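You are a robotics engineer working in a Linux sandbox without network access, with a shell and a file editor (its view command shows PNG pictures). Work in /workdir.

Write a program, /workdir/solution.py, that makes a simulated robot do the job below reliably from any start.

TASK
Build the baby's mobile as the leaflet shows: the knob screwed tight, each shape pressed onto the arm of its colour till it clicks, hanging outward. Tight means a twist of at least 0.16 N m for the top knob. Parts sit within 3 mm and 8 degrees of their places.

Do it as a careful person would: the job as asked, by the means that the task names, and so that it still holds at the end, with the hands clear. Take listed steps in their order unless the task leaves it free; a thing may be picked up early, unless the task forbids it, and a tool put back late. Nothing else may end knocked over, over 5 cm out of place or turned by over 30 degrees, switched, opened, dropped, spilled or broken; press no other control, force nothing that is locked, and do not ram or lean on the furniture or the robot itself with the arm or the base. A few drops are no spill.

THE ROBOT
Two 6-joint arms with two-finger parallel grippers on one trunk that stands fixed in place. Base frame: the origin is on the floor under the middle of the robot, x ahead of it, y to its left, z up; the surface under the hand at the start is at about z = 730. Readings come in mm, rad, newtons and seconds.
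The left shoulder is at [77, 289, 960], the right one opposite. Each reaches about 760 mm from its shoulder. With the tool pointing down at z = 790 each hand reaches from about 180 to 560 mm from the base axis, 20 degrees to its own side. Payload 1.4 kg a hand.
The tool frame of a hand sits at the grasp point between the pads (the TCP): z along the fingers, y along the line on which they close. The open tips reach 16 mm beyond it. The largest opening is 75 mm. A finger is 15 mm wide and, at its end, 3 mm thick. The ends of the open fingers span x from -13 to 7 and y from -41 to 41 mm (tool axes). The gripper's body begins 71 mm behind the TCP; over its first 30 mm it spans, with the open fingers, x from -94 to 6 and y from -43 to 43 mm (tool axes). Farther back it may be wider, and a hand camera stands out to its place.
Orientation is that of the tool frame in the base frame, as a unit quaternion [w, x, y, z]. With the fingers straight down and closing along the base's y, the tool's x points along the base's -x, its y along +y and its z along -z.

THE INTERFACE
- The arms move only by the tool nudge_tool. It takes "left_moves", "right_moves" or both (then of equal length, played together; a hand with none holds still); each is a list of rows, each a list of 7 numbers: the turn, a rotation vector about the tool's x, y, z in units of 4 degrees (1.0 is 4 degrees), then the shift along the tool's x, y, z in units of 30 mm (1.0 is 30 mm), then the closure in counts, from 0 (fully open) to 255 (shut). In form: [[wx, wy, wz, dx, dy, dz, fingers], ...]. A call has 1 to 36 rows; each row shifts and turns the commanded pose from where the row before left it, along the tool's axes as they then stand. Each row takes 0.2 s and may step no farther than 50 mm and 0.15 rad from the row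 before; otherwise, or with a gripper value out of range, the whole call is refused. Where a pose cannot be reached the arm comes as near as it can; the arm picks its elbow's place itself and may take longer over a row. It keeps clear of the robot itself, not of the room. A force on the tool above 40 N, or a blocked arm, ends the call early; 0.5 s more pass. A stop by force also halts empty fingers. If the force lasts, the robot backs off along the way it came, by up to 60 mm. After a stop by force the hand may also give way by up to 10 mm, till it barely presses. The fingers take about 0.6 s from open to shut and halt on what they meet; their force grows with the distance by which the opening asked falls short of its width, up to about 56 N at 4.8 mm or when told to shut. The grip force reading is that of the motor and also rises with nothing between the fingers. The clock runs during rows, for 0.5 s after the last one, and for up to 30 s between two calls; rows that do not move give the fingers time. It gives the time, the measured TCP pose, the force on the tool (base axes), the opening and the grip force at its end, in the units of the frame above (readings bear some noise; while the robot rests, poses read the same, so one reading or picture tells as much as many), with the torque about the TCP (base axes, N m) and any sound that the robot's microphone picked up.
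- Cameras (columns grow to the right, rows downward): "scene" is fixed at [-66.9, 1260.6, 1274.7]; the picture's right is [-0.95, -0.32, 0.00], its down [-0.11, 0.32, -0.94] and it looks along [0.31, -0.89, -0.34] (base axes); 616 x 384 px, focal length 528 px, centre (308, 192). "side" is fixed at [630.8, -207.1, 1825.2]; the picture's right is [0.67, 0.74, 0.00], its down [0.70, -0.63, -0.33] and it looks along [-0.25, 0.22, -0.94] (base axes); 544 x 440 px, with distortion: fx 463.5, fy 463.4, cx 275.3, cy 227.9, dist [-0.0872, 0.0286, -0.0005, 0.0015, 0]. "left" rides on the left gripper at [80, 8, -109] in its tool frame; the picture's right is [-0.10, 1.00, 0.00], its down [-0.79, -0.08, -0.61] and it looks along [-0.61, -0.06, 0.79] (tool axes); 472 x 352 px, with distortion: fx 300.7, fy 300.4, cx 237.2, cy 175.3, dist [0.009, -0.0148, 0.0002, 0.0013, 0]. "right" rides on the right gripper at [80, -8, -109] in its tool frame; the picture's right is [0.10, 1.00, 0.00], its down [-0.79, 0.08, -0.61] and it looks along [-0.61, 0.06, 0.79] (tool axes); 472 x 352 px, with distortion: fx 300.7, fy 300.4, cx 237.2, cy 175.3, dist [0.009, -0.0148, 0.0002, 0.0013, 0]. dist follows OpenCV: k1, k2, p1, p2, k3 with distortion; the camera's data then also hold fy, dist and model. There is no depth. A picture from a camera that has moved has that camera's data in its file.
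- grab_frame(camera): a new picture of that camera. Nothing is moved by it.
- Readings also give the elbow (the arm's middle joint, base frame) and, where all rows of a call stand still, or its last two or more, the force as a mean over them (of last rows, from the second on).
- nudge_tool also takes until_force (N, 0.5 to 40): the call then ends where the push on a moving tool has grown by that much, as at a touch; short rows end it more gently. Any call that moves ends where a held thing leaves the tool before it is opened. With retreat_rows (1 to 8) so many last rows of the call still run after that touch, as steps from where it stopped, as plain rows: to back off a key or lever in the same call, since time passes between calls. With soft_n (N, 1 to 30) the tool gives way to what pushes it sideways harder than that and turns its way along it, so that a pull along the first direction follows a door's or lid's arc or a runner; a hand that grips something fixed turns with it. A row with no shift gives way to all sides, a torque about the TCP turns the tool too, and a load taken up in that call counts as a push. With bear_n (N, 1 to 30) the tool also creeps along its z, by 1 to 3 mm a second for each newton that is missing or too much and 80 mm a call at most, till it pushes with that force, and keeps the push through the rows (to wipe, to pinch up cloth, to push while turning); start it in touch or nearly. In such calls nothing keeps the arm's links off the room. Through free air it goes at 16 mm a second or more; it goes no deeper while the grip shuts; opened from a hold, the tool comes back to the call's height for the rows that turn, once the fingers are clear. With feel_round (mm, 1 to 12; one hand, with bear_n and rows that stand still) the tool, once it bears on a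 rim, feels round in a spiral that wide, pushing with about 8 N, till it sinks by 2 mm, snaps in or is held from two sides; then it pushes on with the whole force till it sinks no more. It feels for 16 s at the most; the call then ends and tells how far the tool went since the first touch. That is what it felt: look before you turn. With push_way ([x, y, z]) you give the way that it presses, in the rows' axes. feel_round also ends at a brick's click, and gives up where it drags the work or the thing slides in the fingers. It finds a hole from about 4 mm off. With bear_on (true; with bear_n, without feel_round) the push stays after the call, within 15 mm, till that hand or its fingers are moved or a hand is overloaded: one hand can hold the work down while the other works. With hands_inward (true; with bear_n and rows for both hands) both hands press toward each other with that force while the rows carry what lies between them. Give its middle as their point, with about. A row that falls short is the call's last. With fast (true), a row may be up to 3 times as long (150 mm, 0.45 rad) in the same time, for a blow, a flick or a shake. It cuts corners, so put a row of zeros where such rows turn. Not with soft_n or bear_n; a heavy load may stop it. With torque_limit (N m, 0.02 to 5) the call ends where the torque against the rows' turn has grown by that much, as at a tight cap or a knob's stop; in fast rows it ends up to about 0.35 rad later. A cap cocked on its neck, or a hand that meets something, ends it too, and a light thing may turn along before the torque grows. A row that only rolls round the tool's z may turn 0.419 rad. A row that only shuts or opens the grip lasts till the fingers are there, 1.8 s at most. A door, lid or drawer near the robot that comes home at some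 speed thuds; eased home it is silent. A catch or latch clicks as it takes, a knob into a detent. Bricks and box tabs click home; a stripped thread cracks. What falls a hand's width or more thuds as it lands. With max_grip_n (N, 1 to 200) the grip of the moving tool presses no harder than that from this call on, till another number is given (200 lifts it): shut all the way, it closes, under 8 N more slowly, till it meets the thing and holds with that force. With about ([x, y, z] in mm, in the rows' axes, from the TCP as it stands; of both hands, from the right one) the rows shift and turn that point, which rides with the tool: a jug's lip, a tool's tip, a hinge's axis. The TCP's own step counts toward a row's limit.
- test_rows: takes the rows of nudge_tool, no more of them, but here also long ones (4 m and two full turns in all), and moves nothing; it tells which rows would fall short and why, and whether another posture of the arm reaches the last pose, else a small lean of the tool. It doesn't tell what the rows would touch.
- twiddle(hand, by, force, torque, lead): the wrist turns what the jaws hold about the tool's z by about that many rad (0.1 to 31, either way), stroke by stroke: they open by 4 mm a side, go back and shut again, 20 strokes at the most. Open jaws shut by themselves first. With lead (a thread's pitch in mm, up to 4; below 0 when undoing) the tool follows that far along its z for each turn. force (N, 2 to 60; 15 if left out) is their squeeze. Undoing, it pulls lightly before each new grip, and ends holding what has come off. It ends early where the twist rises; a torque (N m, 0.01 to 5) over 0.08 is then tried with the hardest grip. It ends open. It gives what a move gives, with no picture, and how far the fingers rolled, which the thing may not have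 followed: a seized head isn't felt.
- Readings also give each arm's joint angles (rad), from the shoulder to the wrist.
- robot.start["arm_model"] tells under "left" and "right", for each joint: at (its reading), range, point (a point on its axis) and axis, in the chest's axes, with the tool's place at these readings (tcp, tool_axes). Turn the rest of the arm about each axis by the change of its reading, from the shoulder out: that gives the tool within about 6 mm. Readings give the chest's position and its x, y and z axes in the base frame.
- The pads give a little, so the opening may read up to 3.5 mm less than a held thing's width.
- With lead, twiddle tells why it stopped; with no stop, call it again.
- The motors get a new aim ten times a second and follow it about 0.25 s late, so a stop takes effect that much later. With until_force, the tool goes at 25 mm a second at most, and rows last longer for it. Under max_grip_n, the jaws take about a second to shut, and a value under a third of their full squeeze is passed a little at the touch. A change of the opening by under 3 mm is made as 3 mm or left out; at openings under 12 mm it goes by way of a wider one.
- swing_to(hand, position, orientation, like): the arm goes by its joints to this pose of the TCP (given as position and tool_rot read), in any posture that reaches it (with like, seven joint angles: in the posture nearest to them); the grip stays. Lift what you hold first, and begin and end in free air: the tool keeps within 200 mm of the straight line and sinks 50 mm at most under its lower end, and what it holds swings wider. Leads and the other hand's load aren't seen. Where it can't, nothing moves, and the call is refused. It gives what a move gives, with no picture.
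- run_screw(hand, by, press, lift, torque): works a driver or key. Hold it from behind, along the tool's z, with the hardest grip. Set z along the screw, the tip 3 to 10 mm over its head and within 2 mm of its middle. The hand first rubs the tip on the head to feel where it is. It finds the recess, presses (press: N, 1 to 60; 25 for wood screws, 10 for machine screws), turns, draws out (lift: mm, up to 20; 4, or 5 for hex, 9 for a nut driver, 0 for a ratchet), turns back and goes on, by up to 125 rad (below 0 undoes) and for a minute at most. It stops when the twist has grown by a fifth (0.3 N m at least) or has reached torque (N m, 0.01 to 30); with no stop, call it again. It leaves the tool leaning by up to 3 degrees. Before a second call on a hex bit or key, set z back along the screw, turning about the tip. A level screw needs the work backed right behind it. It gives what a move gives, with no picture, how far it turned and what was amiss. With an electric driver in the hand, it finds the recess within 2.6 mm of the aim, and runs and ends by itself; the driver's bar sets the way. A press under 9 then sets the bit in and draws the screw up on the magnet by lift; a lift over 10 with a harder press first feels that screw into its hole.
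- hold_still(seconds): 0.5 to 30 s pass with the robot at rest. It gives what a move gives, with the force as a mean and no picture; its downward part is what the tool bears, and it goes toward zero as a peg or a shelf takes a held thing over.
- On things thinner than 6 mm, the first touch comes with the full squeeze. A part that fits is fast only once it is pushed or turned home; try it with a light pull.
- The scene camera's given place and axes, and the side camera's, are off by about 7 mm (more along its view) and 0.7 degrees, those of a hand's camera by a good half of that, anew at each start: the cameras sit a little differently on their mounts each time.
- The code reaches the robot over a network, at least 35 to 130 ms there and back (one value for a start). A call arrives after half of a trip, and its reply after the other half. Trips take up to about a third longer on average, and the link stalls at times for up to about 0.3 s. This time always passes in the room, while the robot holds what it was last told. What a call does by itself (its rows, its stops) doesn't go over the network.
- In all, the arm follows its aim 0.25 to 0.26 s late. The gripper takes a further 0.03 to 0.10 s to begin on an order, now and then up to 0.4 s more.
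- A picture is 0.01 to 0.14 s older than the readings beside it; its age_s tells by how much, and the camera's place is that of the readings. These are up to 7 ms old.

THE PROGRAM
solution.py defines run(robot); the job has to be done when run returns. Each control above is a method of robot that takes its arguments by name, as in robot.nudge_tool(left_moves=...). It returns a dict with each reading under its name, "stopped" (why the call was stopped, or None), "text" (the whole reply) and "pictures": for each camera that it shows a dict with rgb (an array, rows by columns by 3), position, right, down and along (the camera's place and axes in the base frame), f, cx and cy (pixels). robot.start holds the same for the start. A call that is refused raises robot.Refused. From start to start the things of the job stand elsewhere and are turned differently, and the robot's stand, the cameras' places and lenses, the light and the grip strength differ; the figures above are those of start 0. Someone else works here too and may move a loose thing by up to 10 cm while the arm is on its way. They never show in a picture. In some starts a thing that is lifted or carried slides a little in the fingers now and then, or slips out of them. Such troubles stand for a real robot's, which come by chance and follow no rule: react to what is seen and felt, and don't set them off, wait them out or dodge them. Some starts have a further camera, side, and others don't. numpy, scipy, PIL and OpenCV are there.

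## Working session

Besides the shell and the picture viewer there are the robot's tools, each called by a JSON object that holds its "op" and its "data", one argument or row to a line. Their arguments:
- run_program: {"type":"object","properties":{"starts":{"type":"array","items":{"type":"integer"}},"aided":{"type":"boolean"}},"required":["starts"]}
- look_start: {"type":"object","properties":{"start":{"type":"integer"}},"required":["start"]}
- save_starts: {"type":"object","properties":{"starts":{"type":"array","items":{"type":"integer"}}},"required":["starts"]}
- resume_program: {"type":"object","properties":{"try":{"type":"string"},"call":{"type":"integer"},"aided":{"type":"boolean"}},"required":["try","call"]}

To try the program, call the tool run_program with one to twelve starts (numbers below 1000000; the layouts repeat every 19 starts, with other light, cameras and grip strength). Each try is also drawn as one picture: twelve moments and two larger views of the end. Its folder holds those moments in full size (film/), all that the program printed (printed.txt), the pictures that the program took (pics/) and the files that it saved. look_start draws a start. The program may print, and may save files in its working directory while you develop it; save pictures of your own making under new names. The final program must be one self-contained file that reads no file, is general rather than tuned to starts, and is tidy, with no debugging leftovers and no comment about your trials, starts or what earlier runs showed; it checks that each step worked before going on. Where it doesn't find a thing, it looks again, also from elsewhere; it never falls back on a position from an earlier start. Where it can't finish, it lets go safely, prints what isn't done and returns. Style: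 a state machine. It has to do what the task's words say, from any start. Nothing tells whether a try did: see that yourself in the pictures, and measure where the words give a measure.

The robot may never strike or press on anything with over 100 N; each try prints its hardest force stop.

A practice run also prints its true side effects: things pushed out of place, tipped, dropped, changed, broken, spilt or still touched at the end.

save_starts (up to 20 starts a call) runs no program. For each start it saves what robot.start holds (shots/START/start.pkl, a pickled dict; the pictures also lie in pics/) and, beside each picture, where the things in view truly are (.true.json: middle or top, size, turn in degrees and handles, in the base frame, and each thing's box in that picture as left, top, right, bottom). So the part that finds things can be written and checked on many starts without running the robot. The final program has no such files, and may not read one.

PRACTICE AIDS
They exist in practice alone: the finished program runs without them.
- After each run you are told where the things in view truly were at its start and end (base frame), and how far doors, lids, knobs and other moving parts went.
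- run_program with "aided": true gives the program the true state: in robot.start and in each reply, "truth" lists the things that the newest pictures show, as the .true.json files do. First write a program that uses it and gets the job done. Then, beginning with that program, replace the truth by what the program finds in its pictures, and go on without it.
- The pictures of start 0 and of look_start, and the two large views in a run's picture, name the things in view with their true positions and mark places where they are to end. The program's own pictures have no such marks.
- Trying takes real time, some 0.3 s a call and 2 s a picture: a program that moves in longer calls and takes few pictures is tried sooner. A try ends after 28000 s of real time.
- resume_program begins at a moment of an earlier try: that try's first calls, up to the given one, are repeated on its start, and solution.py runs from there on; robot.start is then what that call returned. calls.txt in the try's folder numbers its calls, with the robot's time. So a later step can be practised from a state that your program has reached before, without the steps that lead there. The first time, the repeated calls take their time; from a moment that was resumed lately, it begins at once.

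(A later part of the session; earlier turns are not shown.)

```bash
cd /workdir; cat src/e_vis.py
```

```text
# ---------------------------------------------------------------------------------------------------------------------
# Seeing

# Hue in degrees, saturation and least brightness of each colour; a later entry overrides an earlier one.
PALETTE = [("green", (63, 148), (0.12, 1), 0.04), ("wood", (21, 55), (0.28, 1), 0.25), ("white", (20, 89), (0, 0.28), 0.3),
           ("white", (-15, 345), (0, 0.12), 0.45), ("pink", (-15, 19), (0.15, 1), 0.2), ("red", (-15, 20), (0.6, 1), 0.12),
           ("orange", (20, 29), (0.46, 1), 0.3), ("orange", (20, 34.5), (0.7, 1), 0.22), ("yellow", (43.5, 62), (0.7, 1), 0.27),
           ("yellow", (43.5, 60), (0.45, 1), 0.6), ("teal", (149, 186), (0.26, 1), 0.08), ("blue", (186, 235), (0.16, 1), 0.08),
           ("purple", (250, 345), (0.15, 1), 0.08)]
FELT = np.array([52, 71, 42])  # its colour once a camera is balanced
LAST_ROW = 262  # farther down, a hand's camera sees little but its own gripper
SWELL = 0.3  # pixels
NEAREST, CLOSE, ODDNESS = 50.0, 400.0, 0.3
WOBBLE = adjoint(shift(z=15)) @ spread(0.15, 0.1, 0.7, 1.0) @ adjoint(shift(z=15)).T  # of the mast in its socket
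RANDOM = np.random.default_rng(1)

Outline = namedtuple("Outline", "points round normals outer colours lengths share")
Match = namedtuple("Match", "pose information gradient support filled clean surprise length share")


class Picture:
    """A picture without its lens's distortion, with a colour's number for each pixel."""

    def __init__(self, shot, balance):
        self.focal = np.array([shot["f"], shot.get("fy", shot["f"])])
        self.centre = np.array([shot["cx"], shot["cy"]]) - 0.5
        lens = np.array([[self.focal[0], 0, self.centre[0]], [0, self.focal[1], self.centre[1]], [0, 0, 1]])
        rgb = np.asarray(shot["rgb"], np.float32) / 255
        maps = cv2.initUndistortRectifyMap(lens, np.array(shot.get("dist", [0.0] * 5)), None, lens, rgb.shape[1::-1],
                                           cv2.CV_32FC1)
        self.rgb = cv2.remap(rgb, *maps, cv2.INTER_CUBIC, borderMode=cv2.BORDER_REPLICATE).clip(0, 1) * balance
        self.light = 255 * self.rgb
        self.size = np.array([rgb.shape[1], LAST_ROW])
        hue, saturation, value = cv2.split(cv2.cvtColor(cv2.GaussianBlur(self.rgb, (0, 0), 0.7), cv2.COLOR_RGB2HSV))
        hue = (hue + 15) % 360 - 15
        self.vivid = (saturation > 0.68) & (value > 0.2) & (hue > 32)
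        self.labels = np.zeros(hue.shape, np.uint8)
        for colour, (hue0, hue1), (saturation0, saturation1), least in PALETTE:
            fits = (hue >= hue0) & (hue < hue1) & (saturation >= saturation0) & (saturation <= saturation1)
            self.labels[fits & (value > least)] = COLOURS.index(colour)
        self.blurs = {}

    def pixels(self, points):
        return points[..., :2] / np.maximum(points[..., 2:], 1e-3) * self.focal + self.centre

    def rays(self, pixels):
        flat = (np.atleast_2d(pixels) - self.centre) / self.focal
        return np.column_stack([flat, np.ones(len(flat))])

    def shows(self, pixels, border=3):
        return ((pixels > border) & (pixels < self.size - 1 - border)).all(-1)

    def share_of(self, colours, pixels, blur):
        """How much there is of each colour round the pixel that goes with it; pixels is (tries, colours, 2)."""
        shares = np.zeros(pixels.shape[:2], np.float32)
        for colour in np.unique(colours):
            if (colour, blur) not in self.blurs:
                self.blurs[colour, blur] = cv2.GaussianBlur((self.labels == colour).astype(np.float32), (0, 0), blur)
            at = np.ascontiguousarray(pixels[:, colours == colour], np.float32)
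            shares[:, colours == colour] = cv2.remap(self.blurs[colour, blur], at, None, cv2.INTER_LINEAR,
                                                     borderMode=cv2.BORDER_REPLICATE)
        return shares

    def project(self, outline, pose):
        """The outline's pixels, and how they move with a twist of the pose."""
        seen = carried(pose, outline.points)
        by_point = np.concatenate([np.tile(np.eye(2), (len(seen), 1, 1)), -(seen[:, :2] / seen[:, 2:])[:, :, None]], 2)
        by_shift = by_point * (self.focal / seen[:, 2:])[:, :, None] @ pose[:3, :3]
        slopes = np.concatenate([by_shift, np.cross(outline.points[:, None], by_shift)], 2)
        slopes[outline.round, :, 5] = 0
        return self.pixels(seen), slopes

    def outline(self, model, pose, screens):
        """The samples of the model's edges that show in the picture; screens are meshes that may hide them."""
        seen = carried(pose, model.points)
        facing = np.einsum("nki,ni->nk", model.normals[model.sides], inverse(pose)[:3, 3] - model.points) > 0
        outer = facing[:, 0] != facing[:, 1]
        keep = np.flatnonzero((outer | (model.sharp & facing[:, 0])) & (seen[:, 2] > NEAREST))
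        keep = keep[first_hit(seen[keep, :2] / seen[keep, 2:], carried(pose, model.verts), model.faces) > seen[keep, 2] - 0.3]
        whole = max(1, outer[keep].sum())
        keep = keep[self.shows(self.pixels(seen[keep]))]
        for screen in screens:
            keep = keep[first_hit(seen[keep, :2] / seen[keep, 2:], *screen) > seen[keep, 2] - 1.0]
        along = self.pixels(seen[keep] + model.steps[keep] @ pose[:3, :3].T) - self.pixels(seen[keep])
        lengths = norm(along, axis=1) + 1e-9
        normals = along[:, ::-1] * (1, -1) / lengths[:, None] * np.where(facing[keep, 0], -1, 1)[:, None]
        colours = model.colours[np.where(facing[keep, 0], model.sides[keep, 0], model.sides[keep, 1])]
        return Outline(model.points[keep], model.round[keep], normals, outer[keep], colours, np.minimum(lengths, 6),
                       outer[keep].sum() / whole)

    def edges(self, outline, pixels, reach):
        """For each sample, how far along its normal the likeliest edge lies, and that edge's contrast."""
        steps = np.arange(-np.ceil(2.5 * reach + 3), np.ceil(2.5 * reach + 3) + 0.1, 0.5)
        at = (pixels[:, None] + outline.normals[:, None] * steps[:, None]).astype(np.float32)
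        aside = (0.8 * outline.normals[:, None, ::-1] * (1, -1)).astype(np.float32)
        profile = sum(cv2.remap(self.light, at + k * aside, None, cv2.INTER_CUBIC, borderMode=cv2.BORDER_REPLICATE)
                      for k in (-1, 0, 1)) / 3
        contrast = norm(profile[:, 4:] - profile[:, 2:-2], axis=2)[:, :-2]
        contrast = np.pad(contrast, ((0, 0), (3, 3)))
        own = self.share_of(outline.colours, at.transpose(1, 0, 2), 0.6).T
        agreement = (0.3 + np.roll(own, 3, 1)) * (1.3 - np.roll(own, -3, 1))
        peaks = (contrast > np.roll(contrast, 1, 1)) & (contrast >= np.roll(contrast, -1, 1))
        score = peaks * np.sqrt(contrast) * np.exp(-0.5 * (steps / (1.3 * reach)) ** 2)
        best = (score * np.where(outline.outer[:, None], agreement, 1))[:, 4:-4].argmax(1) + 4
        before, top, after = (contrast[np.arange(len(best)), best + k] for k in (-1, 0, 1))
        offset = steps[best] + (0.25 * (before - after) / np.minimum(before - 2 * top + after, -1e-6)).clip(-0.5, 0.5)
        return offset, top * peaks[np.arange(len(best)), best]

    def search(self, model, pose, cov, screens):
        """Brings the model's silhouette roughly over the patch of its colours, within what cov allows."""
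        guess, stiffness, reach = pose, np.linalg.inv(cov), None
        for blur in (16, 8, 4, 4, 2, 2):
            outline = self.outline(model, guess, screens)
            pick = np.flatnonzero(outline.outer)
            pick = pick[::len(pick) // 70 + 1]
            if len(pick) < 6:
                break
            pixels, slopes = (part[pick] for part in self.project(outline, guess))
            motion = np.einsum("nki,nkj->ij", slopes, slopes) / (2 * len(pick))
            if np.trace(motion @ cov) < (0.8 * blur) ** 2:
                continue
            scatter = 1.7 * cov if reach is None else np.linalg.inv(stiffness + motion / reach ** 2)
            tries = RANDOM.standard_normal((500, 6)) @ np.linalg.cholesky(scatter).T * RANDOM.uniform(0.2, 1.2, (500, 1))
            tries[0] = 0
            at, step = pixels + np.einsum("nki,ti->tnk", slopes, tries), outline.normals[pick] * blur
            colours = outline.colours[pick]
            score = (self.share_of(colours, at - step, blur) - self.share_of(colours, at + step, blur)).mean(1)
            away = tries + between(pose, guess)
            score = 30 * score / max(score.max(), 0.02) - 0.5 * np.einsum("ti,ij,tj->t", away, stiffness, away)
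            guess, reach = guess @ untwist(tries[np.argsort(score)[-4:]].mean(0)), 0.8 * blur
        return guess

    def match(self, model, pose, cov, screens):
        """Fits the model's edges to the picture's, from a pose with this covariance. None if too little of it shows."""
        cov = cov + spread(0.02, 0.02, 0.01, 0.01)
        guess, stiffness = self.search(model, pose, cov, screens), np.linalg.inv(cov)
        for reach in (2.5, 1.8, 1.2, 0.9, 0.8):
            if reach in (2.5, 1.2):
                outline = self.outline(model, guess, screens)
                if outline.lengths[outline.outer].sum() < 30:
                    return None
            pixels, slopes = self.project(outline, guess)
            offset, contrast = self.edges(outline, pixels, reach)
            slopes = np.einsum("nk,nki->ni", outline.normals, slopes)
            trust = outline.lengths * np.clip((contrast - 2.5) / 12, 0, 1) * np.where(outline.outer, 1, 0.5 / reach)
            trust /= 0.35 ** 2 * max(6, trust.sum() / 35)
            away, step, swell = between(pose, guess), np.zeros(6), 0.0
            for scale in (1.0, 0.6, 0.45):
                weights = trust / (1 + ((offset - slopes @ step - swell * outline.outer) / (scale * reach)) ** 2)
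                # Blur swells or shrinks the whole silhouette alike, which must not be taken for a change of distance.
                swelling = weights * outline.outer / (weights @ outline.outer + 1 / SWELL ** 2)
                weighted = slopes * weights[:, None] - np.outer(swelling, (weights * outline.outer) @ slopes)
                information = weighted.T @ slopes
                step = np.linalg.solve(information + stiffness, weighted.T @ offset - stiffness @ away)
                swell = swelling @ (offset - slopes @ step)
            guess, offset = guess @ untwist(step), offset - slopes @ step
        counted = outline.lengths * outline.outer * (outline.colours != COLOURS.index("steel"))
        inside, outside = self.share_of(outline.colours, pixels + np.multiply.outer((-1.8, 2.5), outline.normals), 0.6)
        support, filled, clean = (counted @ value / max(counted.sum(), 1) for value in
                                  ((np.abs(offset) < 0.9) & (contrast > 4), inside > 0.35, outside < 0.5))
        away = between(pose, guess)
        return Match(guess, information, -weighted.T @ offset, support, filled, clean,
                     away @ stiffness @ away, counted.sum(), outline.share)

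    def slip(self, model, pose, screens):
        """A twist along the model's slide with which its few telling edges fit clearly better, or None."""
        outline, slide = self.outline(model, pose, screens), np.array(model.slide, float)
        motion = self.project(outline, pose)[1] @ slide
        weights = outline.lengths * (np.sum(motion * outline.normals, 1) / (norm(motion, axis=1) + 1e-9)) ** 2
        telling = weights > 0.25 * outline.lengths
        if weights[telling].sum() < 8:
            return None
        parts = np.linspace(-1, 1, 121)
        at = np.array([self.pixels(carried(pose @ untwist(part * slide), outline.points[telling])) for part in parts])
        normals, colours = outline.normals[telling], outline.colours[telling]
        inner, outer = (cv2.remap(self.light, (at + k * normals).astype(np.float32), None, cv2.INTER_LINEAR,
                                  borderMode=cv2.BORDER_REPLICATE) for k in (-0.8, 0.8))
        parted = self.share_of(colours, at - 1.8 * normals, 0.6) * (1 - self.share_of(colours, at + 2.2 * normals, 0.6))
        evidence = np.clip((norm(inner - outer, axis=2) - 4) / 30, 0, 1) * np.where(outline.outer[telling], 0.4 + parted, 0.5)
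        score = (evidence * self.shows(at)) @ weights[telling]
        best = score.argmax()
        clearly = score[best] > 1.5 * score[57:64].max() + 3 and score[best] > 0.35 * weights[telling].sum()
        return parts[best] * slide if clearly else None


def convincing(match, least=0.6):
    return (match is not None and match.surprise < 30 and match.support >= least
            and 2 * match.support + match.filled >= 3 * least and match.filled >= least - 0.35)


def merit(match):
    return 2 * match.support + match.filled + match.clean - 0.005 * match.surprise


def upright(mast):
    """The mast's pose on the foot once it stands straight in its socket."""
    return shift(z=BOSS_TOP - SOCKET_DEPTH) @ spin(UP, yaw_of(mast))


def lies_oddly(name, pose):
    """Whether a loose part is turned otherwise than it would be laid out."""
    if name in SHAPES:
        return pose[2, 0] ** 2 < 0.7 and pose[2, 2] < 0.9
    return {"mast": abs(pose[2, 2]) > 0.3, "disc": abs(pose[2, 2]) < 0.9}.get(name, pose[2, 2] < 0.9)


def rest_doubt(world, name, pose):
    """How sure the height and tilt are of a thing that has been found to lie at about this pose."""
    model, to_board = MODELS[name], inverse(world.pose("board")) @ pose
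    inside = (BOARD_HALF - np.abs(carried(to_board, np.vstack([model.mass_centre, model.shell]))[:, :2])).min(1)
    level = inside[0] > 12 or inside.max() < -8
    if name in SHAPES or not level:
        return spread(40, 5, 10, 0.5 if name == "knob" else 30, pose[2, :3])
    return spread(40, 0.5, 0.5, 0.5 if name == "knob" and abs(pose[2, 2]) > 0.9 else 30, pose[2, :3])


class Sight:
    """One picture of a hand's camera, and what it tells the world."""

    def __init__(self, world, side, shot):
        self.world, self.side, self.camera, self.picture = world, side, (side, "camera"), Picture(shot, world.balance[side])
        self.matches, self.missed, self.view = {}, {}, inverse(world.pose(self.camera))
        self.fingers = self.cover(side, self.gripper(side), self.gripper(side).faces)

    def gripper(self, side):
        return gripper_model(round(2 * self.world.opening[side]) / 2)

    def screens(self, name, pose):
        """The meshes, in the camera's frame, of all that may stand before a thing at this pose."""
        centre, radius = carried(pose, MODELS[name].middle), MODELS[name].radius
        others = [(other, MODELS[other]) for other in self.world.things() if other != name]
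        screens, view = [], inverse(self.world.pose(self.camera))
        for other, model in others + [(side, self.gripper(side)) for side in SIDES]:
            place = view @ self.world.pose(other)
            middle = carried(place, model.middle)
            angles = [np.arcsin(r / norm(c)) if r < norm(c) else np.pi for c, r in ((centre, radius), (middle, model.radius))]
< truncated lines 237-291 >
...ame, match)
        return True

    def suspects(self, name):
        """What may have shifted if a thing isn't quite at its place, and how far; the mildest first."""
        world = self.world
        root = world.root(name)
        holder, up = world.parent[root], world.pose(root)[2, :3]
        if holder in SIDES:
            arm = [((holder, "slack"), spread(2, 2, 0.3, 0.3))] if holder != self.side else []
            return arm + [(root, spread(1.5, 1.5, 2.5, 2.5)), (root, spread(5, 5, 12, 12))]
        if root == name and not world.children(name):
            return [(name, spread(8, 3, 8, 15, up))]
        slides = [(root, spread(2, 0, 0, 2)), (root, spread(8, 0, 0, 12))]
        if name == root:
            return slides
        return [("mast", WOBBLE), (name, spread(1.5, 3, 3, 6)), slides[0], ("mast", 9 * WOBBLE), slides[1]]

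    def realign(self):
        """Seeks the board supposing that less is known of the arm's errors than the world holds."""
        trial = copy.deepcopy(self.world)
        trial.distrust(self.side)
        pose = trial.relative(self.camera, "board")
        match = self.picture.match(MODELS["board"], pose, trial.doubt(self.camera, "board"), self.screens("board", pose))
        if convincing(match, 0.72) and match.length > 250:
            self.world.distrust(self.side)
            self.take("board", match)

    def on_plane(self, pixels, z):
        camera = self.world.pose(self.camera)
        rays = self.picture.rays(pixels) @ camera[:3, :3].T
        return camera[:3, 3] + rays * ((z - camera[2, 3]) / np.minimum(rays[:, 2], -1e-3))[:, None]

    def cover(self, key, model, faces):
        """The pixels that these faces of a model cover."""
        mask = np.zeros(self.picture.labels.shape, np.uint8)
        corners = carried(self.world.relative(self.camera, key), model.verts)[faces]
        for triangle in self.picture.pixels(corners[corners[:, :, 2].min(1) > 25]).round().astype(np.int32):
            cv2.fillConvexPoly(mask, triangle, 1)
        return mask > 0

    def patches(self, colour, but=None):
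        """The patches of a colour that no known thing but one accounts for: pixels, middle and area of each."""
        mask = (self.picture.labels == colour) & ~self.fingers
        for name in self.world.things():
            model = MODELS[name]
            if name != but and colour in model.colours and mask.any() and self.in_view(name) > 0:
                mask &= ~self.cover(name, model, model.faces[model.colours == colour])
        mask = cv2.morphologyEx(mask[:LAST_ROW].astype(np.uint8), cv2.MORPH_OPEN, np.ones((3, 3), np.uint8))
        count, numbers, stats, centres = cv2.connectedComponentsWithStats(mask)
        for k in np.flatnonzero(stats[1:, cv2.CC_STAT_AREA] >= 60) + 1:
            middle = self.on_plane(centres[k], BOARD_Z + 8)[0]
            depth = carried(inverse(self.world.pose(self.camera)), middle)[2]
            if depth < 640 and 150 < middle[0] < 860 and abs(middle[1]) < 800:
                area = stats[k, cv2.CC_STAT_AREA] * (depth / self.picture.focal[0]) ** 2
                yield np.argwhere(numbers == k)[:, ::-1], middle, area

    def guesses(self, name, patch):
        """Resting poses in which the thing would cover this patch, the best first: score, oddness and pose of each."""
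        model, view = MODELS[name], inverse(self.world.pose(self.camera))
        cloud, colours = model.cloud[:220], model.colours[model.cloud_faces[:220]]
        own = colours == model.main_colour
        anchor, spots = cloud[own].mean(0), patch[::len(patch) // 50 + 1]
        near = 1 + 2 * np.sqrt(len(patch) / own.sum())
        posts = carried(self.world.pose("board"), np.array([(x, y, POST_HEIGHT + 1) for x, y in POSTS]))
        tries = []
        for rest, (ground, margin) in product(model.rests(), ((BOARD_Z, 8), (TABLE_Z, -8))):
            middle = self.on_plane(patch.mean(0), ground + carried(rest, anchor)[2])[0]
            lying = frame(-anchor @ rest[:3, :3].T, rest[:3, :3])
            yaws = range(0, model.yaw_period if abs(rest[2, 2]) > 0.99 else 360, 10)
            poses = np.array([frame(middle) @ spin(UP, yaw) @ lying for yaw in yaws])
            borne = self.world.ground(poses[:, :3] @ np.append(model.mass_centre, 1), margin) == ground
            if borne.any():
                tries.append((lies_oddly(name, rest), poses[borne]))
        if name in SHAPES:
            middle = self.on_plane(patch.mean(0), posts[0, 2] + anchor[2])[0]
            tries += [(False, [frame(post) @ spin(UP, yaw) @ spin(LEFT, 5) for yaw in range(0, 360, 10)])
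                      for post in posts if norm((post - middle)[:2]) < 55]
        found = []
        for odd, poses in tries:
            pixels = np.array([self.picture.pixels(carried(view @ pose, cloud)) for pose in poses])
            columns, rows = np.clip(pixels, 0, self.picture.size - 1).astype(int).transpose(2, 0, 1)
            shown = self.picture.shows(pixels) & ~self.fingers[rows, columns]
            inside = np.sum(self.picture.share_of(colours, pixels, 1) * shown, 1) / (0.7 * shown.sum(1) + 0.3 * len(cloud))
            gaps = np.array([cKDTree(each[own]).query(spots)[0] for each in pixels])
            score = inside * np.exp(-(gaps / near) ** 2).mean(1)
            peaks = np.flatnonzero((score >= np.roll(score, 1)) & (score >= np.roll(score, -1)))
            found += [(score[k] - 0.03 * odd, odd, poses[k]) for k in peaks[np.argsort(-score[peaks])[:2]]]
        return sorted(found, key=lambda guess: -guess[0])

    def find(self, name, to_beat=0.0):
        """Seeks a loose part anywhere in the picture, and enters it in the world if it is there.

        That it lies in an odd way, or far off the board, is believed only from close by.
        """
        model, view, best = MODELS[name], inverse(self.world.pose(self.camera)), None
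        least, most = PATCH_AREAS[kind(name)]
        for patch, middle, area in self.patches(model.main_colour, name):
            if 0.3 * least < area < most and name not in self.world:
                self.world.hints[name].append(middle)
            close = norm(carried(view, middle)) < CLOSE
            guesses = self.guesses(name, patch) if least < area < most and (close or off_edge(self.world, middle) > -140) else []
            guesses = [guess for guess in guesses if close or not guess[1]]
            for score, odd, pose in guesses[:5]:
                if score < max(0.3, 0.75 * guesses[0][0]):
                    break
                cov = spread(4, 7, 10 if name in SHAPES else 4, 12 if model.yaw_period < 360 else 8, pose[2, :3])
                match = self.picture.match(model, view @ pose, cov, self.screens(name, view @ pose))
                if convincing(match, 0.78) and match.share > (0.8 if odd else 0.6) and match.clean > 0.6:
                    if merit(match) - ODDNESS * odd > to_beat:
                        to_beat, best = merit(match) - ODDNESS * odd, (pose, match)
        if best is not None:
            pose, match = best
            self.world.add(name, None, pose, rest_doubt(self.world, name, pose))
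            self.take(name, match)
            better = self.unslip(name, match)
            if better is not match:
                self.take(name, better)
        return best is not None

    def blobs(self, mask, least):
        """The pixels of each large patch of a mask, the largest first."""
        mask = cv2.morphologyEx((mask & ~self.fingers)[:LAST_ROW].astype(np.uint8), cv2.MORPH_OPEN, np.ones((3, 3), np.uint8))
        count, numbers, stats, _ = cv2.connectedComponentsWithStats(mask)
        sizes = stats[1:, cv2.CC_STAT_AREA]
        return [np.argwhere(numbers == k + 1)[:, ::-1] for k in np.argsort(-sizes) if sizes[k] >= least]

    def felt(self):
        """Points of the board's felt."""
        blobs = self.blobs(self.picture.labels == COLOURS.index("green"), 1500)
        points = self.on_plane(np.concatenate(blobs + [np.zeros((0, 2))])[::5], BOARD_Z)
        return points[(points[:, 0] > 120) & (points[:, 0] < 800) & (np.abs(points[:, 1]) < 800)]

    def whiteness(self, points):
        """For points of the room: 1 where the picture is white, -1 where it has another colour, 0 where it can't tell."""
        pixels = self.picture.pixels(carried(self.view, points))
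        columns, rows = np.moveaxis(np.clip(pixels, 0, self.picture.size - 1).astype(int), -1, 0)
        told = self.picture.shows(pixels) & ~self.fingers[rows, columns]
        return told * np.where(self.picture.labels[rows, columns] == COLOURS.index("white"), 1, -1)

    def note_clutter(self):
        """Takes each large vivid patch beside the board for a heap that the arms have to keep off."""
        for blob in self.blobs(self.picture.vivid, 1200):
            points = self.on_plane(blob, TABLE_Z + 45)
            (x, y), radius = cv2.minEnclosingCircle(points[:, :2].astype(np.float32))
            centre = np.array([x, y, TABLE_Z])
            known = any(norm(centre - other) < 60 for other in self.world.clutter)
            if 60 < radius < 190 and x > 300 and self.world.ground(centre) == TABLE_Z and not known:
                self.world.clutter.append(centre)

    def follow(self, name):
        """Refines a known thing's pose, and seeks it again if it has moved. Notes it as missed if it ought to show."""
        world, match = self.world, self.compare(name) if self.in_view(name) > 0.08 else None
        if match is None:
            return
        loose = world.loose(name)
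        if convincing(match):
            doubtful = loose and match.support < 0.85 and match.share > 0.7 and match.length > 0.8 * world.best_view[name]
            if not (doubtful and self.find(name, merit(match) + 0.15)):
                self.take(name, match if world.children(name) else self.unslip(name, match))
        elif name == "board":
            self.realign()
        elif name in PARTS and match.share > 0.25 and match.length > 70:
            found = loose and match.support < 0.85 and self.find(name)
            if not (found or any(self.recapture(name, *each) for each in self.suspects(name))):
                self.missed[name] = match

    def review(self):
        """Becomes sure of the loose parts that show well from close by, once no other way of lying fits them better."""
        for name in [name for name in self.matches if self.world.loose(name) and name not in self.world.sure]:
            if norm(carried(self.view, self.world.middle(name))) < CLOSE and self.matches[name].share > 0.7:
                self.find(name, merit(self.matches[name]) + 0.08 - ODDNESS * lies_oddly(name, self.world.pose(name)))
                if self.matches[name].support > 0.72:
                    self.world.sure.add(name)

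    def find_mobile(self, reach):
        """Seeks the mobile by the colours of its arms, all round its axis and this far aside. Tells whether they show."""
        world, arms = self.world, [arm for arm in ARMS if self.world.built_in(arm)]
        if not arms:
            return "foot" in self.matches or self.find("foot")
        points = np.concatenate([carried(world.relative("foot", arm), MODELS[arm].cloud[:60]) for arm in arms])
        colours = np.concatenate([MODELS[arm].colours[MODELS[arm].cloud_faces[:60]] for arm in arms])
        foot, bars = world.relative(self.camera, "foot"), colours != COLOURS.index("wood")
        flat = points[bars, 0] + 1j * points[bars, 1]
        best, scatter = np.zeros(3), np.array([reach, reach, np.pi])
        for blur in (12, 6, 3):
            tries = np.vstack([np.zeros(3), best + scatter * RANDOM.uniform(-1, 1, (6000 if blur > 6 else 1500, 3))])
            moved = flat * np.exp(1j * tries[:, 2:]) + tries[:, :1] + 1j * tries[:, 1:2]
            pixels = self.picture.pixels(carried(foot, np.stack([moved.real, moved.imag, 0 * moved.real + points[bars, 2]], -1)))
            score = np.sum(self.picture.share_of(colours[bars], pixels, blur) * self.picture.shows(pixels), 1)
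            best, scatter = tries[score.argmax()], np.array([blur, blur, blur / 60]) * 1.5
        if score.max() < 0.05 * len(flat):
            return False
        stayed = score[0] > 0.9 * score.max()
        if not stayed:
            world.value["foot"] = world.value["foot"] @ frame((*best[:2], 0), best[2] * UP)
        world.loosen("foot", spread(0.5, 0, 0, 1) if stayed else spread(5, 0, 0, 4))
        return True

    def follow_all(self, names):
        """Follows these things, the board and the surest first."""
        for name in sorted(names, key=lambda name: (name != "board", np.trace(self.world.doubt(self.camera, name)))):
            self.follow(name)

    def mobile_fit(self):
        """The lengths of the mobile's outline that fit the picture, and that don't."""
        return [sum(notes[name].length for name in self.world.mobile() if name in notes) for notes in (self.matches, self.missed)]

    def confirms(self):
        """Whether the picture shows the mobile as the world has it."""
        fitting, missing = self.mobile_fit()
        return any(name in self.matches for name in self.world.mobile()[1:]) and fitting > 3 * missing + 200

    def regain(self):
        """Seeks the mobile anew, with its mast upright. If that fails, the world stays as it was, but isn't sure of it."""
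        world, names = self.world, self.world.mobile()
        before = copy.deepcopy((world.__dict__, self.matches, self.missed))
        world.reset("mast", upright(world.value["mast"]), 9 * WOBBLE)
        self.find_mobile(110)
        for name in names:
            self.matches.pop(name, None)
            self.missed.pop(name, None)
        self.follow_all(names)
        log('regain', self.mobile_fit())
        if not self.confirms():
            world.__dict__, self.matches, self.missed = before
            world.sure.discard("foot")

    def study(self):
        """Follows all known things, and seeks the parts that aren't known."""
        world = self.world
        self.follow_all(world.things())
        for name, match in self.missed.items():
            if world.loose(name) and match.filled < 0.35 and match.support < 0.6 and match.share > 0.45:
                world.forget(name)
        fitting, missing = self.mobile_fit()
        if world.built_in("mast") and missing > 0.7 * fitting + 100:
            self.regain()
        if self.confirms():
            world.sure.add("foot")
        self.view = inverse(world.pose(self.camera))
        for name in PARTS:
            if name not in world:
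                self.find(name)
            if name in self.matches and world.loose(name) and not (name in SHAPES and world.pose(name)[2, 2] > 0.9):
                world.touch_ground(name)


# The least and the most that each kind of part shows of its main colour, in square mm.
PATCH_AREAS = {"foot": (6000, 24000), "mast": (1500, 9000), "disc": (350, 3600), "arm": (500, 3600), "knob": (300, 1500),
               "shape": (250, 4500)}
```

```bash
cd /workdir; cat mk.py; ls dev; cat dev/dev.py 2>/dev/null | head -120; cat ff; cat dev/z4.py
```

```text
#!/usr/bin/env python3
"""mk.py [-r RUN CALL]... [exp.py] : builds a development solution.py"""
import sys,glob,pickle,base64
a=sys.argv[1:];s=''.join(open(f).read().rstrip('\n')+'\n\n\n' for f in sorted(glob.glob('src/[a-z]_*.py')))+open('dev/wrap.py').read()
while a and a[0]=='-r':
    run=glob.glob(f'runs/{a[1]}')[0];c=pickle.load(open(run+'/cks.pkl','rb'));n=int(a[2]);n=max(k for k in c if k<=n);a=a[3:]
    s+=f'RESUME.append(({n},{base64.b64encode(c[n])!r}))\n';print('resume',run,n)
for f in a: s+=open(f).read()
open('solution.py','w').write(s);compile(s,'solution.py','exec')
004_start13.cam
004_start18.cam
004_start3.cam
b1.pkl
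b1.py
b2.py
base0.py
base1.py
c1.py
c2.py
c3.py
cal0.py
cal1.py
cal2.py
colours.pkl
d1.py
dbg.py
e2.py
e3.py
e4.py
e5.py
ed.py
g1.py
g2.py
g3.pkl
g3.py
g4.py
geo.py
k5.py
km.pkl
km.py
km2.py
km3.py
m1.py
map.py
p1.py
p2.py
p3.py
p4.py
p5.py
p6.py
plib.py
q1.py
q2.py
q3.py
r.sh
replay.py
servo.py
sh.py
sh1.pkl
sh1.py
sh2.pkl
sh2.py
show.py
st.py
st2.py
surveys.txt
sv2.py
t1.py
t10.py
t11.py
t12.py
t2.py
t3.py
t4.py
t5.py
t6.py
t7.py
t8.py
t9.py
tk.py
trace.py
two.sh
worlds
wrap.py
x1.py
x2.py
x3.py
x4.py
x5.py
x6.py
xlib.py
y1.py
z1.py
z2.py
z3.py
z4.py
z5.py
z6.py
#!/bin/bash
# ff RUN from to [look] : log lines between calls
echo "--- $1 $2-$3"; awk -v a=$2 -v b=$3 '{n=substr($1,2)+0; if(n>=a&&n<=b)print}' runs/$1/log.txt | grep -v "settle\|vantage\|near grasp$([ -z $4 ] && echo '\|look#')" | sed "s/  */ /g; s/('foot', //; s/) ('mast',//; s/ [0-9]*s\]/]/; s/ [0-9.]*s / /; s/ real [0-9]* cpu [0-9]*//" | cut -c1-${5:-170}
import re,glob
for run in sorted(glob.glob('runs/04[23]_start*'),key=lambda s:(int(s.split('start')[1]),s)):
    C=pickle.load(open(run+'/calls.pkl','rb'));M=[c for c in C if c[1]=='nudge_tool'];out=[]
    for i,(n,name,kw,o) in enumerate(M):
        if o.get('heard')=='snap':
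            s='left' if 'left_moves' in kw else 'right';F=lambda o:np.array(o.get(s+'_mean force',o[s+'_force']))
            out.append('%.0f>%.0f(%.0f)'%(F(M[i-1][3])[2],F(o)[2],norm(F(o)[:2])))
    print(run[5:],' '.join(out))
print(LOWEST,HIGHEST)
for run,a,b in (('043_start1',1024,1060),('043_start14',811,829),('043_start10',752,779)):
  for n,nm,kw,o in pickle.load(open(f'runs/{run}/calls.pkl','rb')):
    if a<=n<=b and nm!='grab_frame' and n%2==0:
        s='left' if 'left_moves' in kw else 'right';w,x,y,z=o[s+'_tool_rot']
        print(n,arm_joints(s,frame(o[s+'_position'],Rotation.from_quat([x,y,z,w]).as_matrix())),np.array(o[s+'_position']).round(),np.array(o[s+'_wrist_torque']),o[s+'_opening'])
```

```bash
cd /workdir; sed -n 237,291p src/e_vis.py; cat dev/wrap.py; cat dev/q2.py
```

```text
            if np.arccos(np.clip(unit(centre) @ unit(middle), -1, 1)) < sum(angles) + 0.05:
                screens.append((carried(place, model.verts), model.faces))
        return screens

    def take(self, name, match):
        self.world.observe(self.camera, name, match.pose, match.information, match.gradient)
        self.matches[name] = match
        self.world.best_view[name] = max(self.world.best_view.get(name, 0), match.length * match.support)

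    def unslip(self, name, match):
        """Moves a part along its slide if it fits better there, and gives the match to go on with."""
        model, world = MODELS[name], self.world
        slip = model.slide and self.picture.slip(model, match.pose, self.screens(name, match.pose))
        if slip is not None:
            to_ends = np.outer(model.slide, model.slide)
            pose = match.pose @ untwist(slip)
            better = self.picture.match(model, pose, world.doubt(self.camera, name) + to_ends / 900, self.screens(name, pose))
            if convincing(better) and better.support > match.support:
                world.value[name] = world.value[name] @ untwist(slip)
                world.loosen(name, to_ends / 4)
                return better
        return match

    def calibrate_colours(self):
        """Balances the camera's colours on the board's felt."""
        blobs = self.blobs(self.picture.labels == COLOURS.index("green"), 1500)
        if blobs:
            felt = np.median(self.picture.light[blobs[0][:, 1], blobs[0][:, 0]], 0) / self.world.balance[self.side]
            self.world.balance[self.side] = ((FELT + 40) / (felt + 40)).astype(np.float32)

    def calibrate_mount(self):
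        """Measures the camera's seat on the hand from the outline of the empty fingers."""
        match = self.picture.match(self.gripper(self.side), self.world.relative(self.camera, self.side),
                                   self.world.doubt(self.camera, self.side), [])
        if match is not None and match.support > 0.55 and match.surprise < 30:
            self.take(self.side, match)

    def in_view(self, name):
        points = carried(self.world.relative(self.camera, name), MODELS[name].cloud[:150])
        return np.mean(self.picture.shows(self.picture.pixels(points)) & (points[:, 2] < 750))

    def compare(self, name, extra=0):
        pose = self.world.relative(self.camera, name)
        return self.picture.match(MODELS[name], pose, self.world.doubt(self.camera, name) + extra, self.screens(name, pose))

    def recapture(self, name, key, cov):
        """Seeks a thing near its place, supposing that an entry of the world's state has shifted as cov says."""
        slope = self.world.relative_slope(self.camera, name)[:, self.world.slot[key]]
        match = self.compare(name, slope @ cov @ slope.T)
        if not convincing(match, 0.7) or match.surprise > 16:
            return False
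        self.world.loosen(key, cov)
        if self.world.loose(key):
            self.world.sure.discard(key)
        self.take(name, match)


# ======================================================= development wrapper (not part of the final program)
import base64, io, pickle, time, zlib, traceback, enum
np.set_printoptions(precision=2, suppress=True, linewidth=200)
TRUE={'foot':'weighted foot','mast':'mobile mast','disc':'hub disc','knob':'top knob','board':'green project board','leaflet':'baby mobile leaflet'}
TRUE.update({n:n.replace('/',' and ') for n in ARMS});TRUE.update({n:f'{c} hanging {n}' for n,c in SHAPES.items()})
class _P(pickle.Pickler):
    def persistent_id(self,o):
        if isinstance(o,type) and globals().get(o.__name__) is o: return ('cls',o.__name__)
        if isinstance(o,enum.Enum): return ('enum',type(o).__name__,o.name)
        if isinstance(o,Dev): return ('robot',)
        return None
class _U(pickle.Unpickler):
    def persistent_load(self,p):
        return globals()[p[1]] if p[0]=='cls' else globals()[p[1]][p[2]] if p[0]=='enum' else globals().get('DEV')
def dumps(o):
    f=io.BytesIO();_P(f,4).dump(o);return zlib.compress(f.getvalue(),1)
def loads(b): return _U(io.BytesIO(zlib.decompress(b))).load()
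def mstr(m): return 'None' if m is None else 's%.2f f%.2f c%.2f x%.0f L%.0f sh%.2f'%m[3:9]
class Dev:
    def __init__(self,robot,n=0):
        self.r,self.n,self.start,self.Refused=robot,n,robot.start,robot.Refused
        self.lines=[];self.pics=open('pics.pkl','wb');self.calls=[];self.truth={};self.t0=time.time();self.clock=0;self.job=None
    def __getattr__(self,name):
        f=getattr(self.r,name)
        def call(**kw):
            self.n+=1
            try: o=f(**kw)
            except self.Refused as e:
                log('REFUSED',name,e);raise
            self.clock=o.get('clock',self.clock)
            for t in o.get('truth') or []: self.truth[t['name']]=t
            self.calls.append((self.n,name,kw,{k:v for k,v in o.items() if k!='pictures'}))
            extra=[l for l in o.get('text','').split('\n') if not l.startswith(('left','right','clock','chest','truth','stops so far'))]
            extra+=[f'{k}: {o[k]}' for k in o if k.startswith(('left ','right ')) and 'allow a turn' not in k]
            if name!='grab_frame' and any(extra): log('  ',name,' | '.join(extra)[:400])
            return o
        return call
def log(*a):
    DEV.lines.append(f'[{DEV.n} {DEV.clock:.0f}s] '+' '.join(str(x) for x in a))
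def say(*a):
    log(*a);_print(DEV.lines[-1])
_print=print
def errors(w,names=None):
    T=DEV.truth
    if TRUE['board'] not in T or 'board' not in w: return ''
    B=T[TRUE['board']];G=frame((*B['centre'][:2],739),UP*B['yaw']*DEGREE)@inverse(w.pose('board'))
    return '; '.join(f"{n} {(carried(G@w.pose(n),MODELS[n].middle)-T[TRUE[n]]['centre']).round().astype(int)}" for n in names or w.things() if n in w and TRUE[n] in T and n!='board')
_sight_init=Sight.__init__
def _init(self,world,side,shot):
    self.number=DEV.n
    pickle.dump((DEV.n,side,dumps(world),{k:v for k,v in shot.items() if k!='rgb'},cv2.imencode('.png',np.asarray(shot['rgb']))[1],dict(DEV.truth)),DEV.pics);DEV.pics.flush()
    _sight_init(self,world,side,shot)
_study=Sight.study
def _st(self,*a,**k):
    had=set(self.world.things());t=time.process_time();_study(self,*a,**k);now=set(self.world.things())
    log(f'look#{self.number}',self.side,'%.1fs'%(time.process_time()-t),' '.join(f"{n.split('/')[0]}:{m.support:.2f}/{m.surprise:.0f}" for n,m in self.matches.items()),
        *[f'| MISS {n} {mstr(m)}' for n,m in self.missed.items()],*[f'| FOUND {n}' for n in now-had],*[f'| FORGOT {n}' for n in had-now])
def full(n):
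    t=DEV.truth.get(TRUE[n]);return t and (n[:6],[int(x) for x in t['centre']],t['yaw'],t['tilt'])
def run(robot):
    global DEV,print
    print=say
    Sight.__init__=_init;Sight.study=_st
    DEV=Dev(robot);cks={}
    try:
        if RESUME and robot.start['clock']>1:
            js=[(n,loads(base64.b64decode(b))) for n,b in RESUME]
            DEV.n,job=min(js,key=lambda e:sum(norm(np.array(e[1].cell.reply[s+'_position'])-robot.start.get(s+'_position',0)) for s in SIDES)+abs(e[1].cell.reply['clock']-robot.start['clock'])/20)
            job.cell.clicked=False;job.cell.take(robot.start)
        else: job=Job(DEV)
        DEV.job=job
        if 'prelude' in globals(): prelude(job)
        if 'experiment' in globals() and RESUME and not EXP_AT: experiment(job)
        else:
          while job.state is not None:
            if EXP_AT and EXP_AT(job):
                if 'experiment' in globals(): experiment(job)
                break
            log('==',job.state.name,job.part,'real %.0f cpu %.0f'%(time.time()-DEV.t0,time.process_time()),*([] if job.state.name not in ('PICK','LAY') else [job.plan.side,'cost %.1f w %.0f'%(job.plan.cost,job.plan.width),'seat' if job.plan.goal.seat else job.plan.goal.pose[:2,3].round(),'lean %.0f/%.0f'%tuple(np.degrees(np.arccos(-(T@job.plan.grasp)[2,2])) for T in (job.world.pose(job.part),job.plan.goal.pose))]))
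            job.step();cks[DEV.n]=dumps(job);open('log.txt','w').write('\n'.join(DEV.lines)+'\n')
            if sum(job.setbacks.values())>STOP_AFTER: break
        cks[DEV.n]=dumps(job)
        log(errors(job.world))
    except Exception as e:
        say(traceback.format_exc()[-900:])
        try: cks[DEV.n]=dumps(job)
        except Exception: pass
    finally:
        _print('calls',DEV.n,'clock %.0f'%DEV.clock,'real %.0f'%(time.time()-DEV.t0),'cpu %.0f'%time.process_time())
        open('log.txt','w').write('\n'.join(DEV.lines)+'\n');pickle.dump(cks,open('cks.pkl','wb'));pickle.dump(DEV.calls,open('calls.pkl','wb'));DEV.pics.close()
RESUME=[]
EXP_AT=None
STOP_AFTER=5
run,a,b,name=sys.argv[1],int(sys.argv[2]),int(sys.argv[3]),TRUE[sys.argv[4]]
last=None
for n,nm,kw,o in pickle.load(open(f'runs/{run}/calls.pkl','rb')):
    T={t['name']:t for t in o.get('truth') or []}
    if a<=n<=b and nm!='grab_frame':
        s='left' if 'left_moves' in kw else 'right'
        print(n,s,len(kw.get(s+'_moves',[])),np.array(o[s+'_position']).round(),np.array(o[s+'_force']).round(),*((T[name]['centre'],T[name]['yaw'],T[name]['tilt']) if name in T else ()))
```

```bash
cd /workdir; ./ff 043_start14 925 945 look 200; dev/r.sh dev/q2.py 043_start14 926 942 foot; ./ff 043_start1 98 112 look 220
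```

```text
--- 043_start14 925-945
[926] look#926 right moon:0.96/0 leaflet:0.96/5
[926] == LAY moon right cost 1.9 w 18 [520. 53.] lean 60/60
[929] down [-0.26 0.01 -0.43 -0. 0. 0. ] [-1.5 -0.6 2.7]
[932] look#932 right leaflet:0.86/8 moon:0.83/2
[932] == CHOOSE moon
[932] == TURN knob
[936] look#936 left board:0.75/16 heart:0.91/6 orange:0.72/4 yellow:0.82/11 disc:0.72/2 pink:0.96/2 knob:0.86/0 cloud:0.90/5 foot:0.83/2 moon:0.96/1
[937] nudge_tool stopped in row 8 (left hand): the force on the tool passed its limit at 51 N (the readings are from after the stop); the commanded pose is now the measured one
[937] turn (knob): the left hand was stopped: stopped in row 8 (left hand): the force on the tool passed its limit at 51 N (the readings are from after the stop); the commanded pose is now the measure
[937] == RECOVER knob
[941] look#941 left board:0.94/2 knob:0.92/10 yellow:0.85/4 pink:0.90/1 disc:0.86/0 foot:0.84/7 mast:0.85/2 moon:0.92/1 orange:0.95/1 sun:0.96/0 cloud:0.92/4 heart:0.87/1
[941] == CHOOSE knob
[941] == PICK moon right cost 2.5 w 18 seat lean 58/30
[944] look#944 right moon:0.79/5 leaflet:0.92/3
927 right 4 [498.  32. 768.] [-5. -1.  2.] [277.0, 37.0, 760.0] 58.0 0
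928 right 9 [501.  32. 769.] [-5. -1.  1.] [277.0, 37.0, 760.0] 58.0 0
929 right 4 [501.  31. 763.] [-2. -1.  3.] [277.0, 37.0, 760.0] 58.0 0
930 right 2 [501.  31. 762.] [0. 0. 3.] [277.0, 37.0, 760.0] 58.0 0
931 right 5 [494.  -7. 782.] [ 0.  1. -3.] [277.0, 37.0, 760.0] 58.0 0
933 left 2 [ 123.  186. 1086.] [ 1. -0. -0.] [277.0, 37.0, 760.0] 58.0 0
934 right 26 [ 274. -378. 1044.] [ 0.  1. -2.] [277.0, 37.0, 760.0] 58.0 0
935 left 29 [307.  42. 999.] [-4.  5. -3.] [277.0, 37.0, 760.0] 58.0 0
937 left 8 [287.  50. 992.] [-1.  2.  8.] [277.0, 37.0, 760.0] 58.0 0
938 right 0 [ 274. -378. 1044.] [-0.  1.  0.] [277.0, 37.0, 760.0] 58.0 0
939 left 3 [288.  49. 993.] [ 1. -0.  2.] [277.0, 37.0, 760.0] 58.0 0
940 left 9 [ 285.   50. 1039.] [-2.  4. -3.] [277.0, 37.0, 760.0] 58.0 0
942 right 2 [ 274. -378. 1044.] [-0.  1.  0.] [277.0, 37.0, 760.0] 58.0 0
--- 043_start1 98-112
[103] at grasp [-0.58 0.35 0.39] [ 0.3 -1.6 2.8]
[104] gripped 21.6 23.2
[106] look#106 left board:0.91/10 moon:0.94/1 fish:0.95/1 knob:0.81/7 | MISS mast s0.56 f0.54 c0.79 x3 L181 sh1.00
[107] look#107 left board:0.91/2 moon:0.95/0 fish:0.98/1 knob:0.88/1 | MISS mast s0.56 f0.50 c0.79 x3 L181 sh1.00
[107] pick (mast): it doesn't show in the hand as it should
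[107] == RECOVER mast
[109] look#109 left board:0.91/4 moon:0.96/2 fish:0.96/3 mast:0.83/0 knob:0.92/2
[110] look#110 left board:0.94/0 moon:0.93/1 fish:0.93/1 mast:0.82/0 knob:0.92/0
[110] == CHOOSE mast
[110] == CARRY mast
[112] look#112 left board:1.00/8 mast:0.87/0 foot:0.95/4 pink:0.94/2 orange:0.87/0
[112] == SLIDE_ON mast
```

```bash
cd /workdir; grep -n "doesn't show in the hand\|FORGOT cloud\|left the tool" runs/043_start6/log.txt | cut -c1-150; grep -n "fingers are\|no grasp" runs/043_start1[12]/log.txt | cut -c1-150; cat dev/show.py
```

```text
698:[735 1376s] carry (cloud): it doesn't show in the hand as it should
739:[775 1448s] click_on (cloud): it doesn't show in the hand as it should
runs/043_start11/log.txt:774:[796 1388s] pick (star): the fingers are 7 mm apart, not 45
runs/043_start11/log.txt:862:[880 1536s] choose (star): no grasp in reach
runs/043_start11/log.txt:869:[884 1554s] choose (star): no grasp in reach
runs/043_start11/log.txt:876:[888 1566s] choose (star): no grasp in reach
runs/043_start11/log.txt:883:[892 1579s] choose (star): no grasp in reach
runs/043_start12/log.txt:1000:[1012 1785s] pick (moon): the fingers are 0 mm apart, not 49
# show.py RUN cols scale "n1,n2" [crop] [raw|lab] : pictures with the outlines after study
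P=pics_of(sys.argv[1]);cols=int(sys.argv[2]);sc=float(sys.argv[3]);ns=list(P) if sys.argv[4]=='all' else [int(x) for x in sys.argv[4].split(',')]
crop=eval(sys.argv[5]) if len(sys.argv)>5 else None;mode=sys.argv[6] if len(sys.argv)>6 else ''
ims=[]
for n in ns:
    s=sight_of(P[min(k for k in P if k>=n)])
    if 'board' in s.world and mode!='raw' and mode!='pre': s.study()
    c=crop
    if isinstance(crop,tuple) and isinstance(crop[0],str):
        u=s.picture.pixels(carried(s.world.relative(s.camera,crop[0]),np.array(crop[2] if len(crop)>2 else MODELS[crop[0]].middle,float)));u=np.clip(u,crop[1],np.array([472,282])-crop[1]).round();c=(*(u-crop[1]),*(u+crop[1]))
    im=overlay(s,sc,crop=c,dots=mode!='raw');cv2.putText(im,f'{n} {s.side}',(4,14),0,.5,(255,255,255),1);ims.append(im)
    if mode=='lab': ims.append(cv2.resize(PAL[s.picture.labels[:282]],None,fx=sc,fy=sc,interpolation=0))
    if mode=='both': ims.append(overlay(s,sc,crop=c,dots=False))
mont(ims,'v/a.png',cols)
```

```bash
cd /workdir; cat > dev/z7.py <<'EOF'
C=pickle.load(open('runs/043_start14/calls.pkl','rb'))
for n,nm,kw,o in C:
    if n in (935,937):
        s='left';w,x,y,z=o[s+'_tool_rot'];T=frame(o[s+'_position'],Rotation.from_quat([x,y,z,w]).as_matrix())
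        print(n,arm_joints(s,T),T[:3,2],o['left_opening'],o['left_elbow']);print(np.array(kw['left_moves'])[:,:6].sum(0)*[4,4,4,30,30,30],len(kw['left_moves']))
j=job_of('043_start14',932);w=j.world
print(j.turn_left,w.pose('foot')[:3,3],w.pose('knob')[:3,3],w.pose('mast')[:3,2])
EOF
dev/r.sh dev/z7.py; dev/r.sh dev/show.py 043_start14 2 1.3 "936,941" None; cp v/a.png v/b.png; dev/r.sh dev/show.py 043_start1 2 1.3 "106,109" None; python3 mont.py v/c.png 1 1 v/b.png v/a.png
```

```text
935 [ 0.88  0.43  1.22  1.44  1.57 -0.64] [ 0.03 -0.04 -1.  ] 51.9 [142.1, 201.1, 1199.8]
[  -3.39   34.15  135.31 -206.7   -70.9   194.3 ] 29
937 [ 0.93  0.3   1.43  1.32  1.61 -0.63] [ 0.08 -0.05 -1.  ] 51.8 [119.0, 222.0, 1212.1]
[  0.12  -3.09   0.05  -2.6  -35.    41.8 ] 8
-180 [308.88  34.22 739.18] [302.64  35.33 949.57] [-0.02  0.    1.  ]
```

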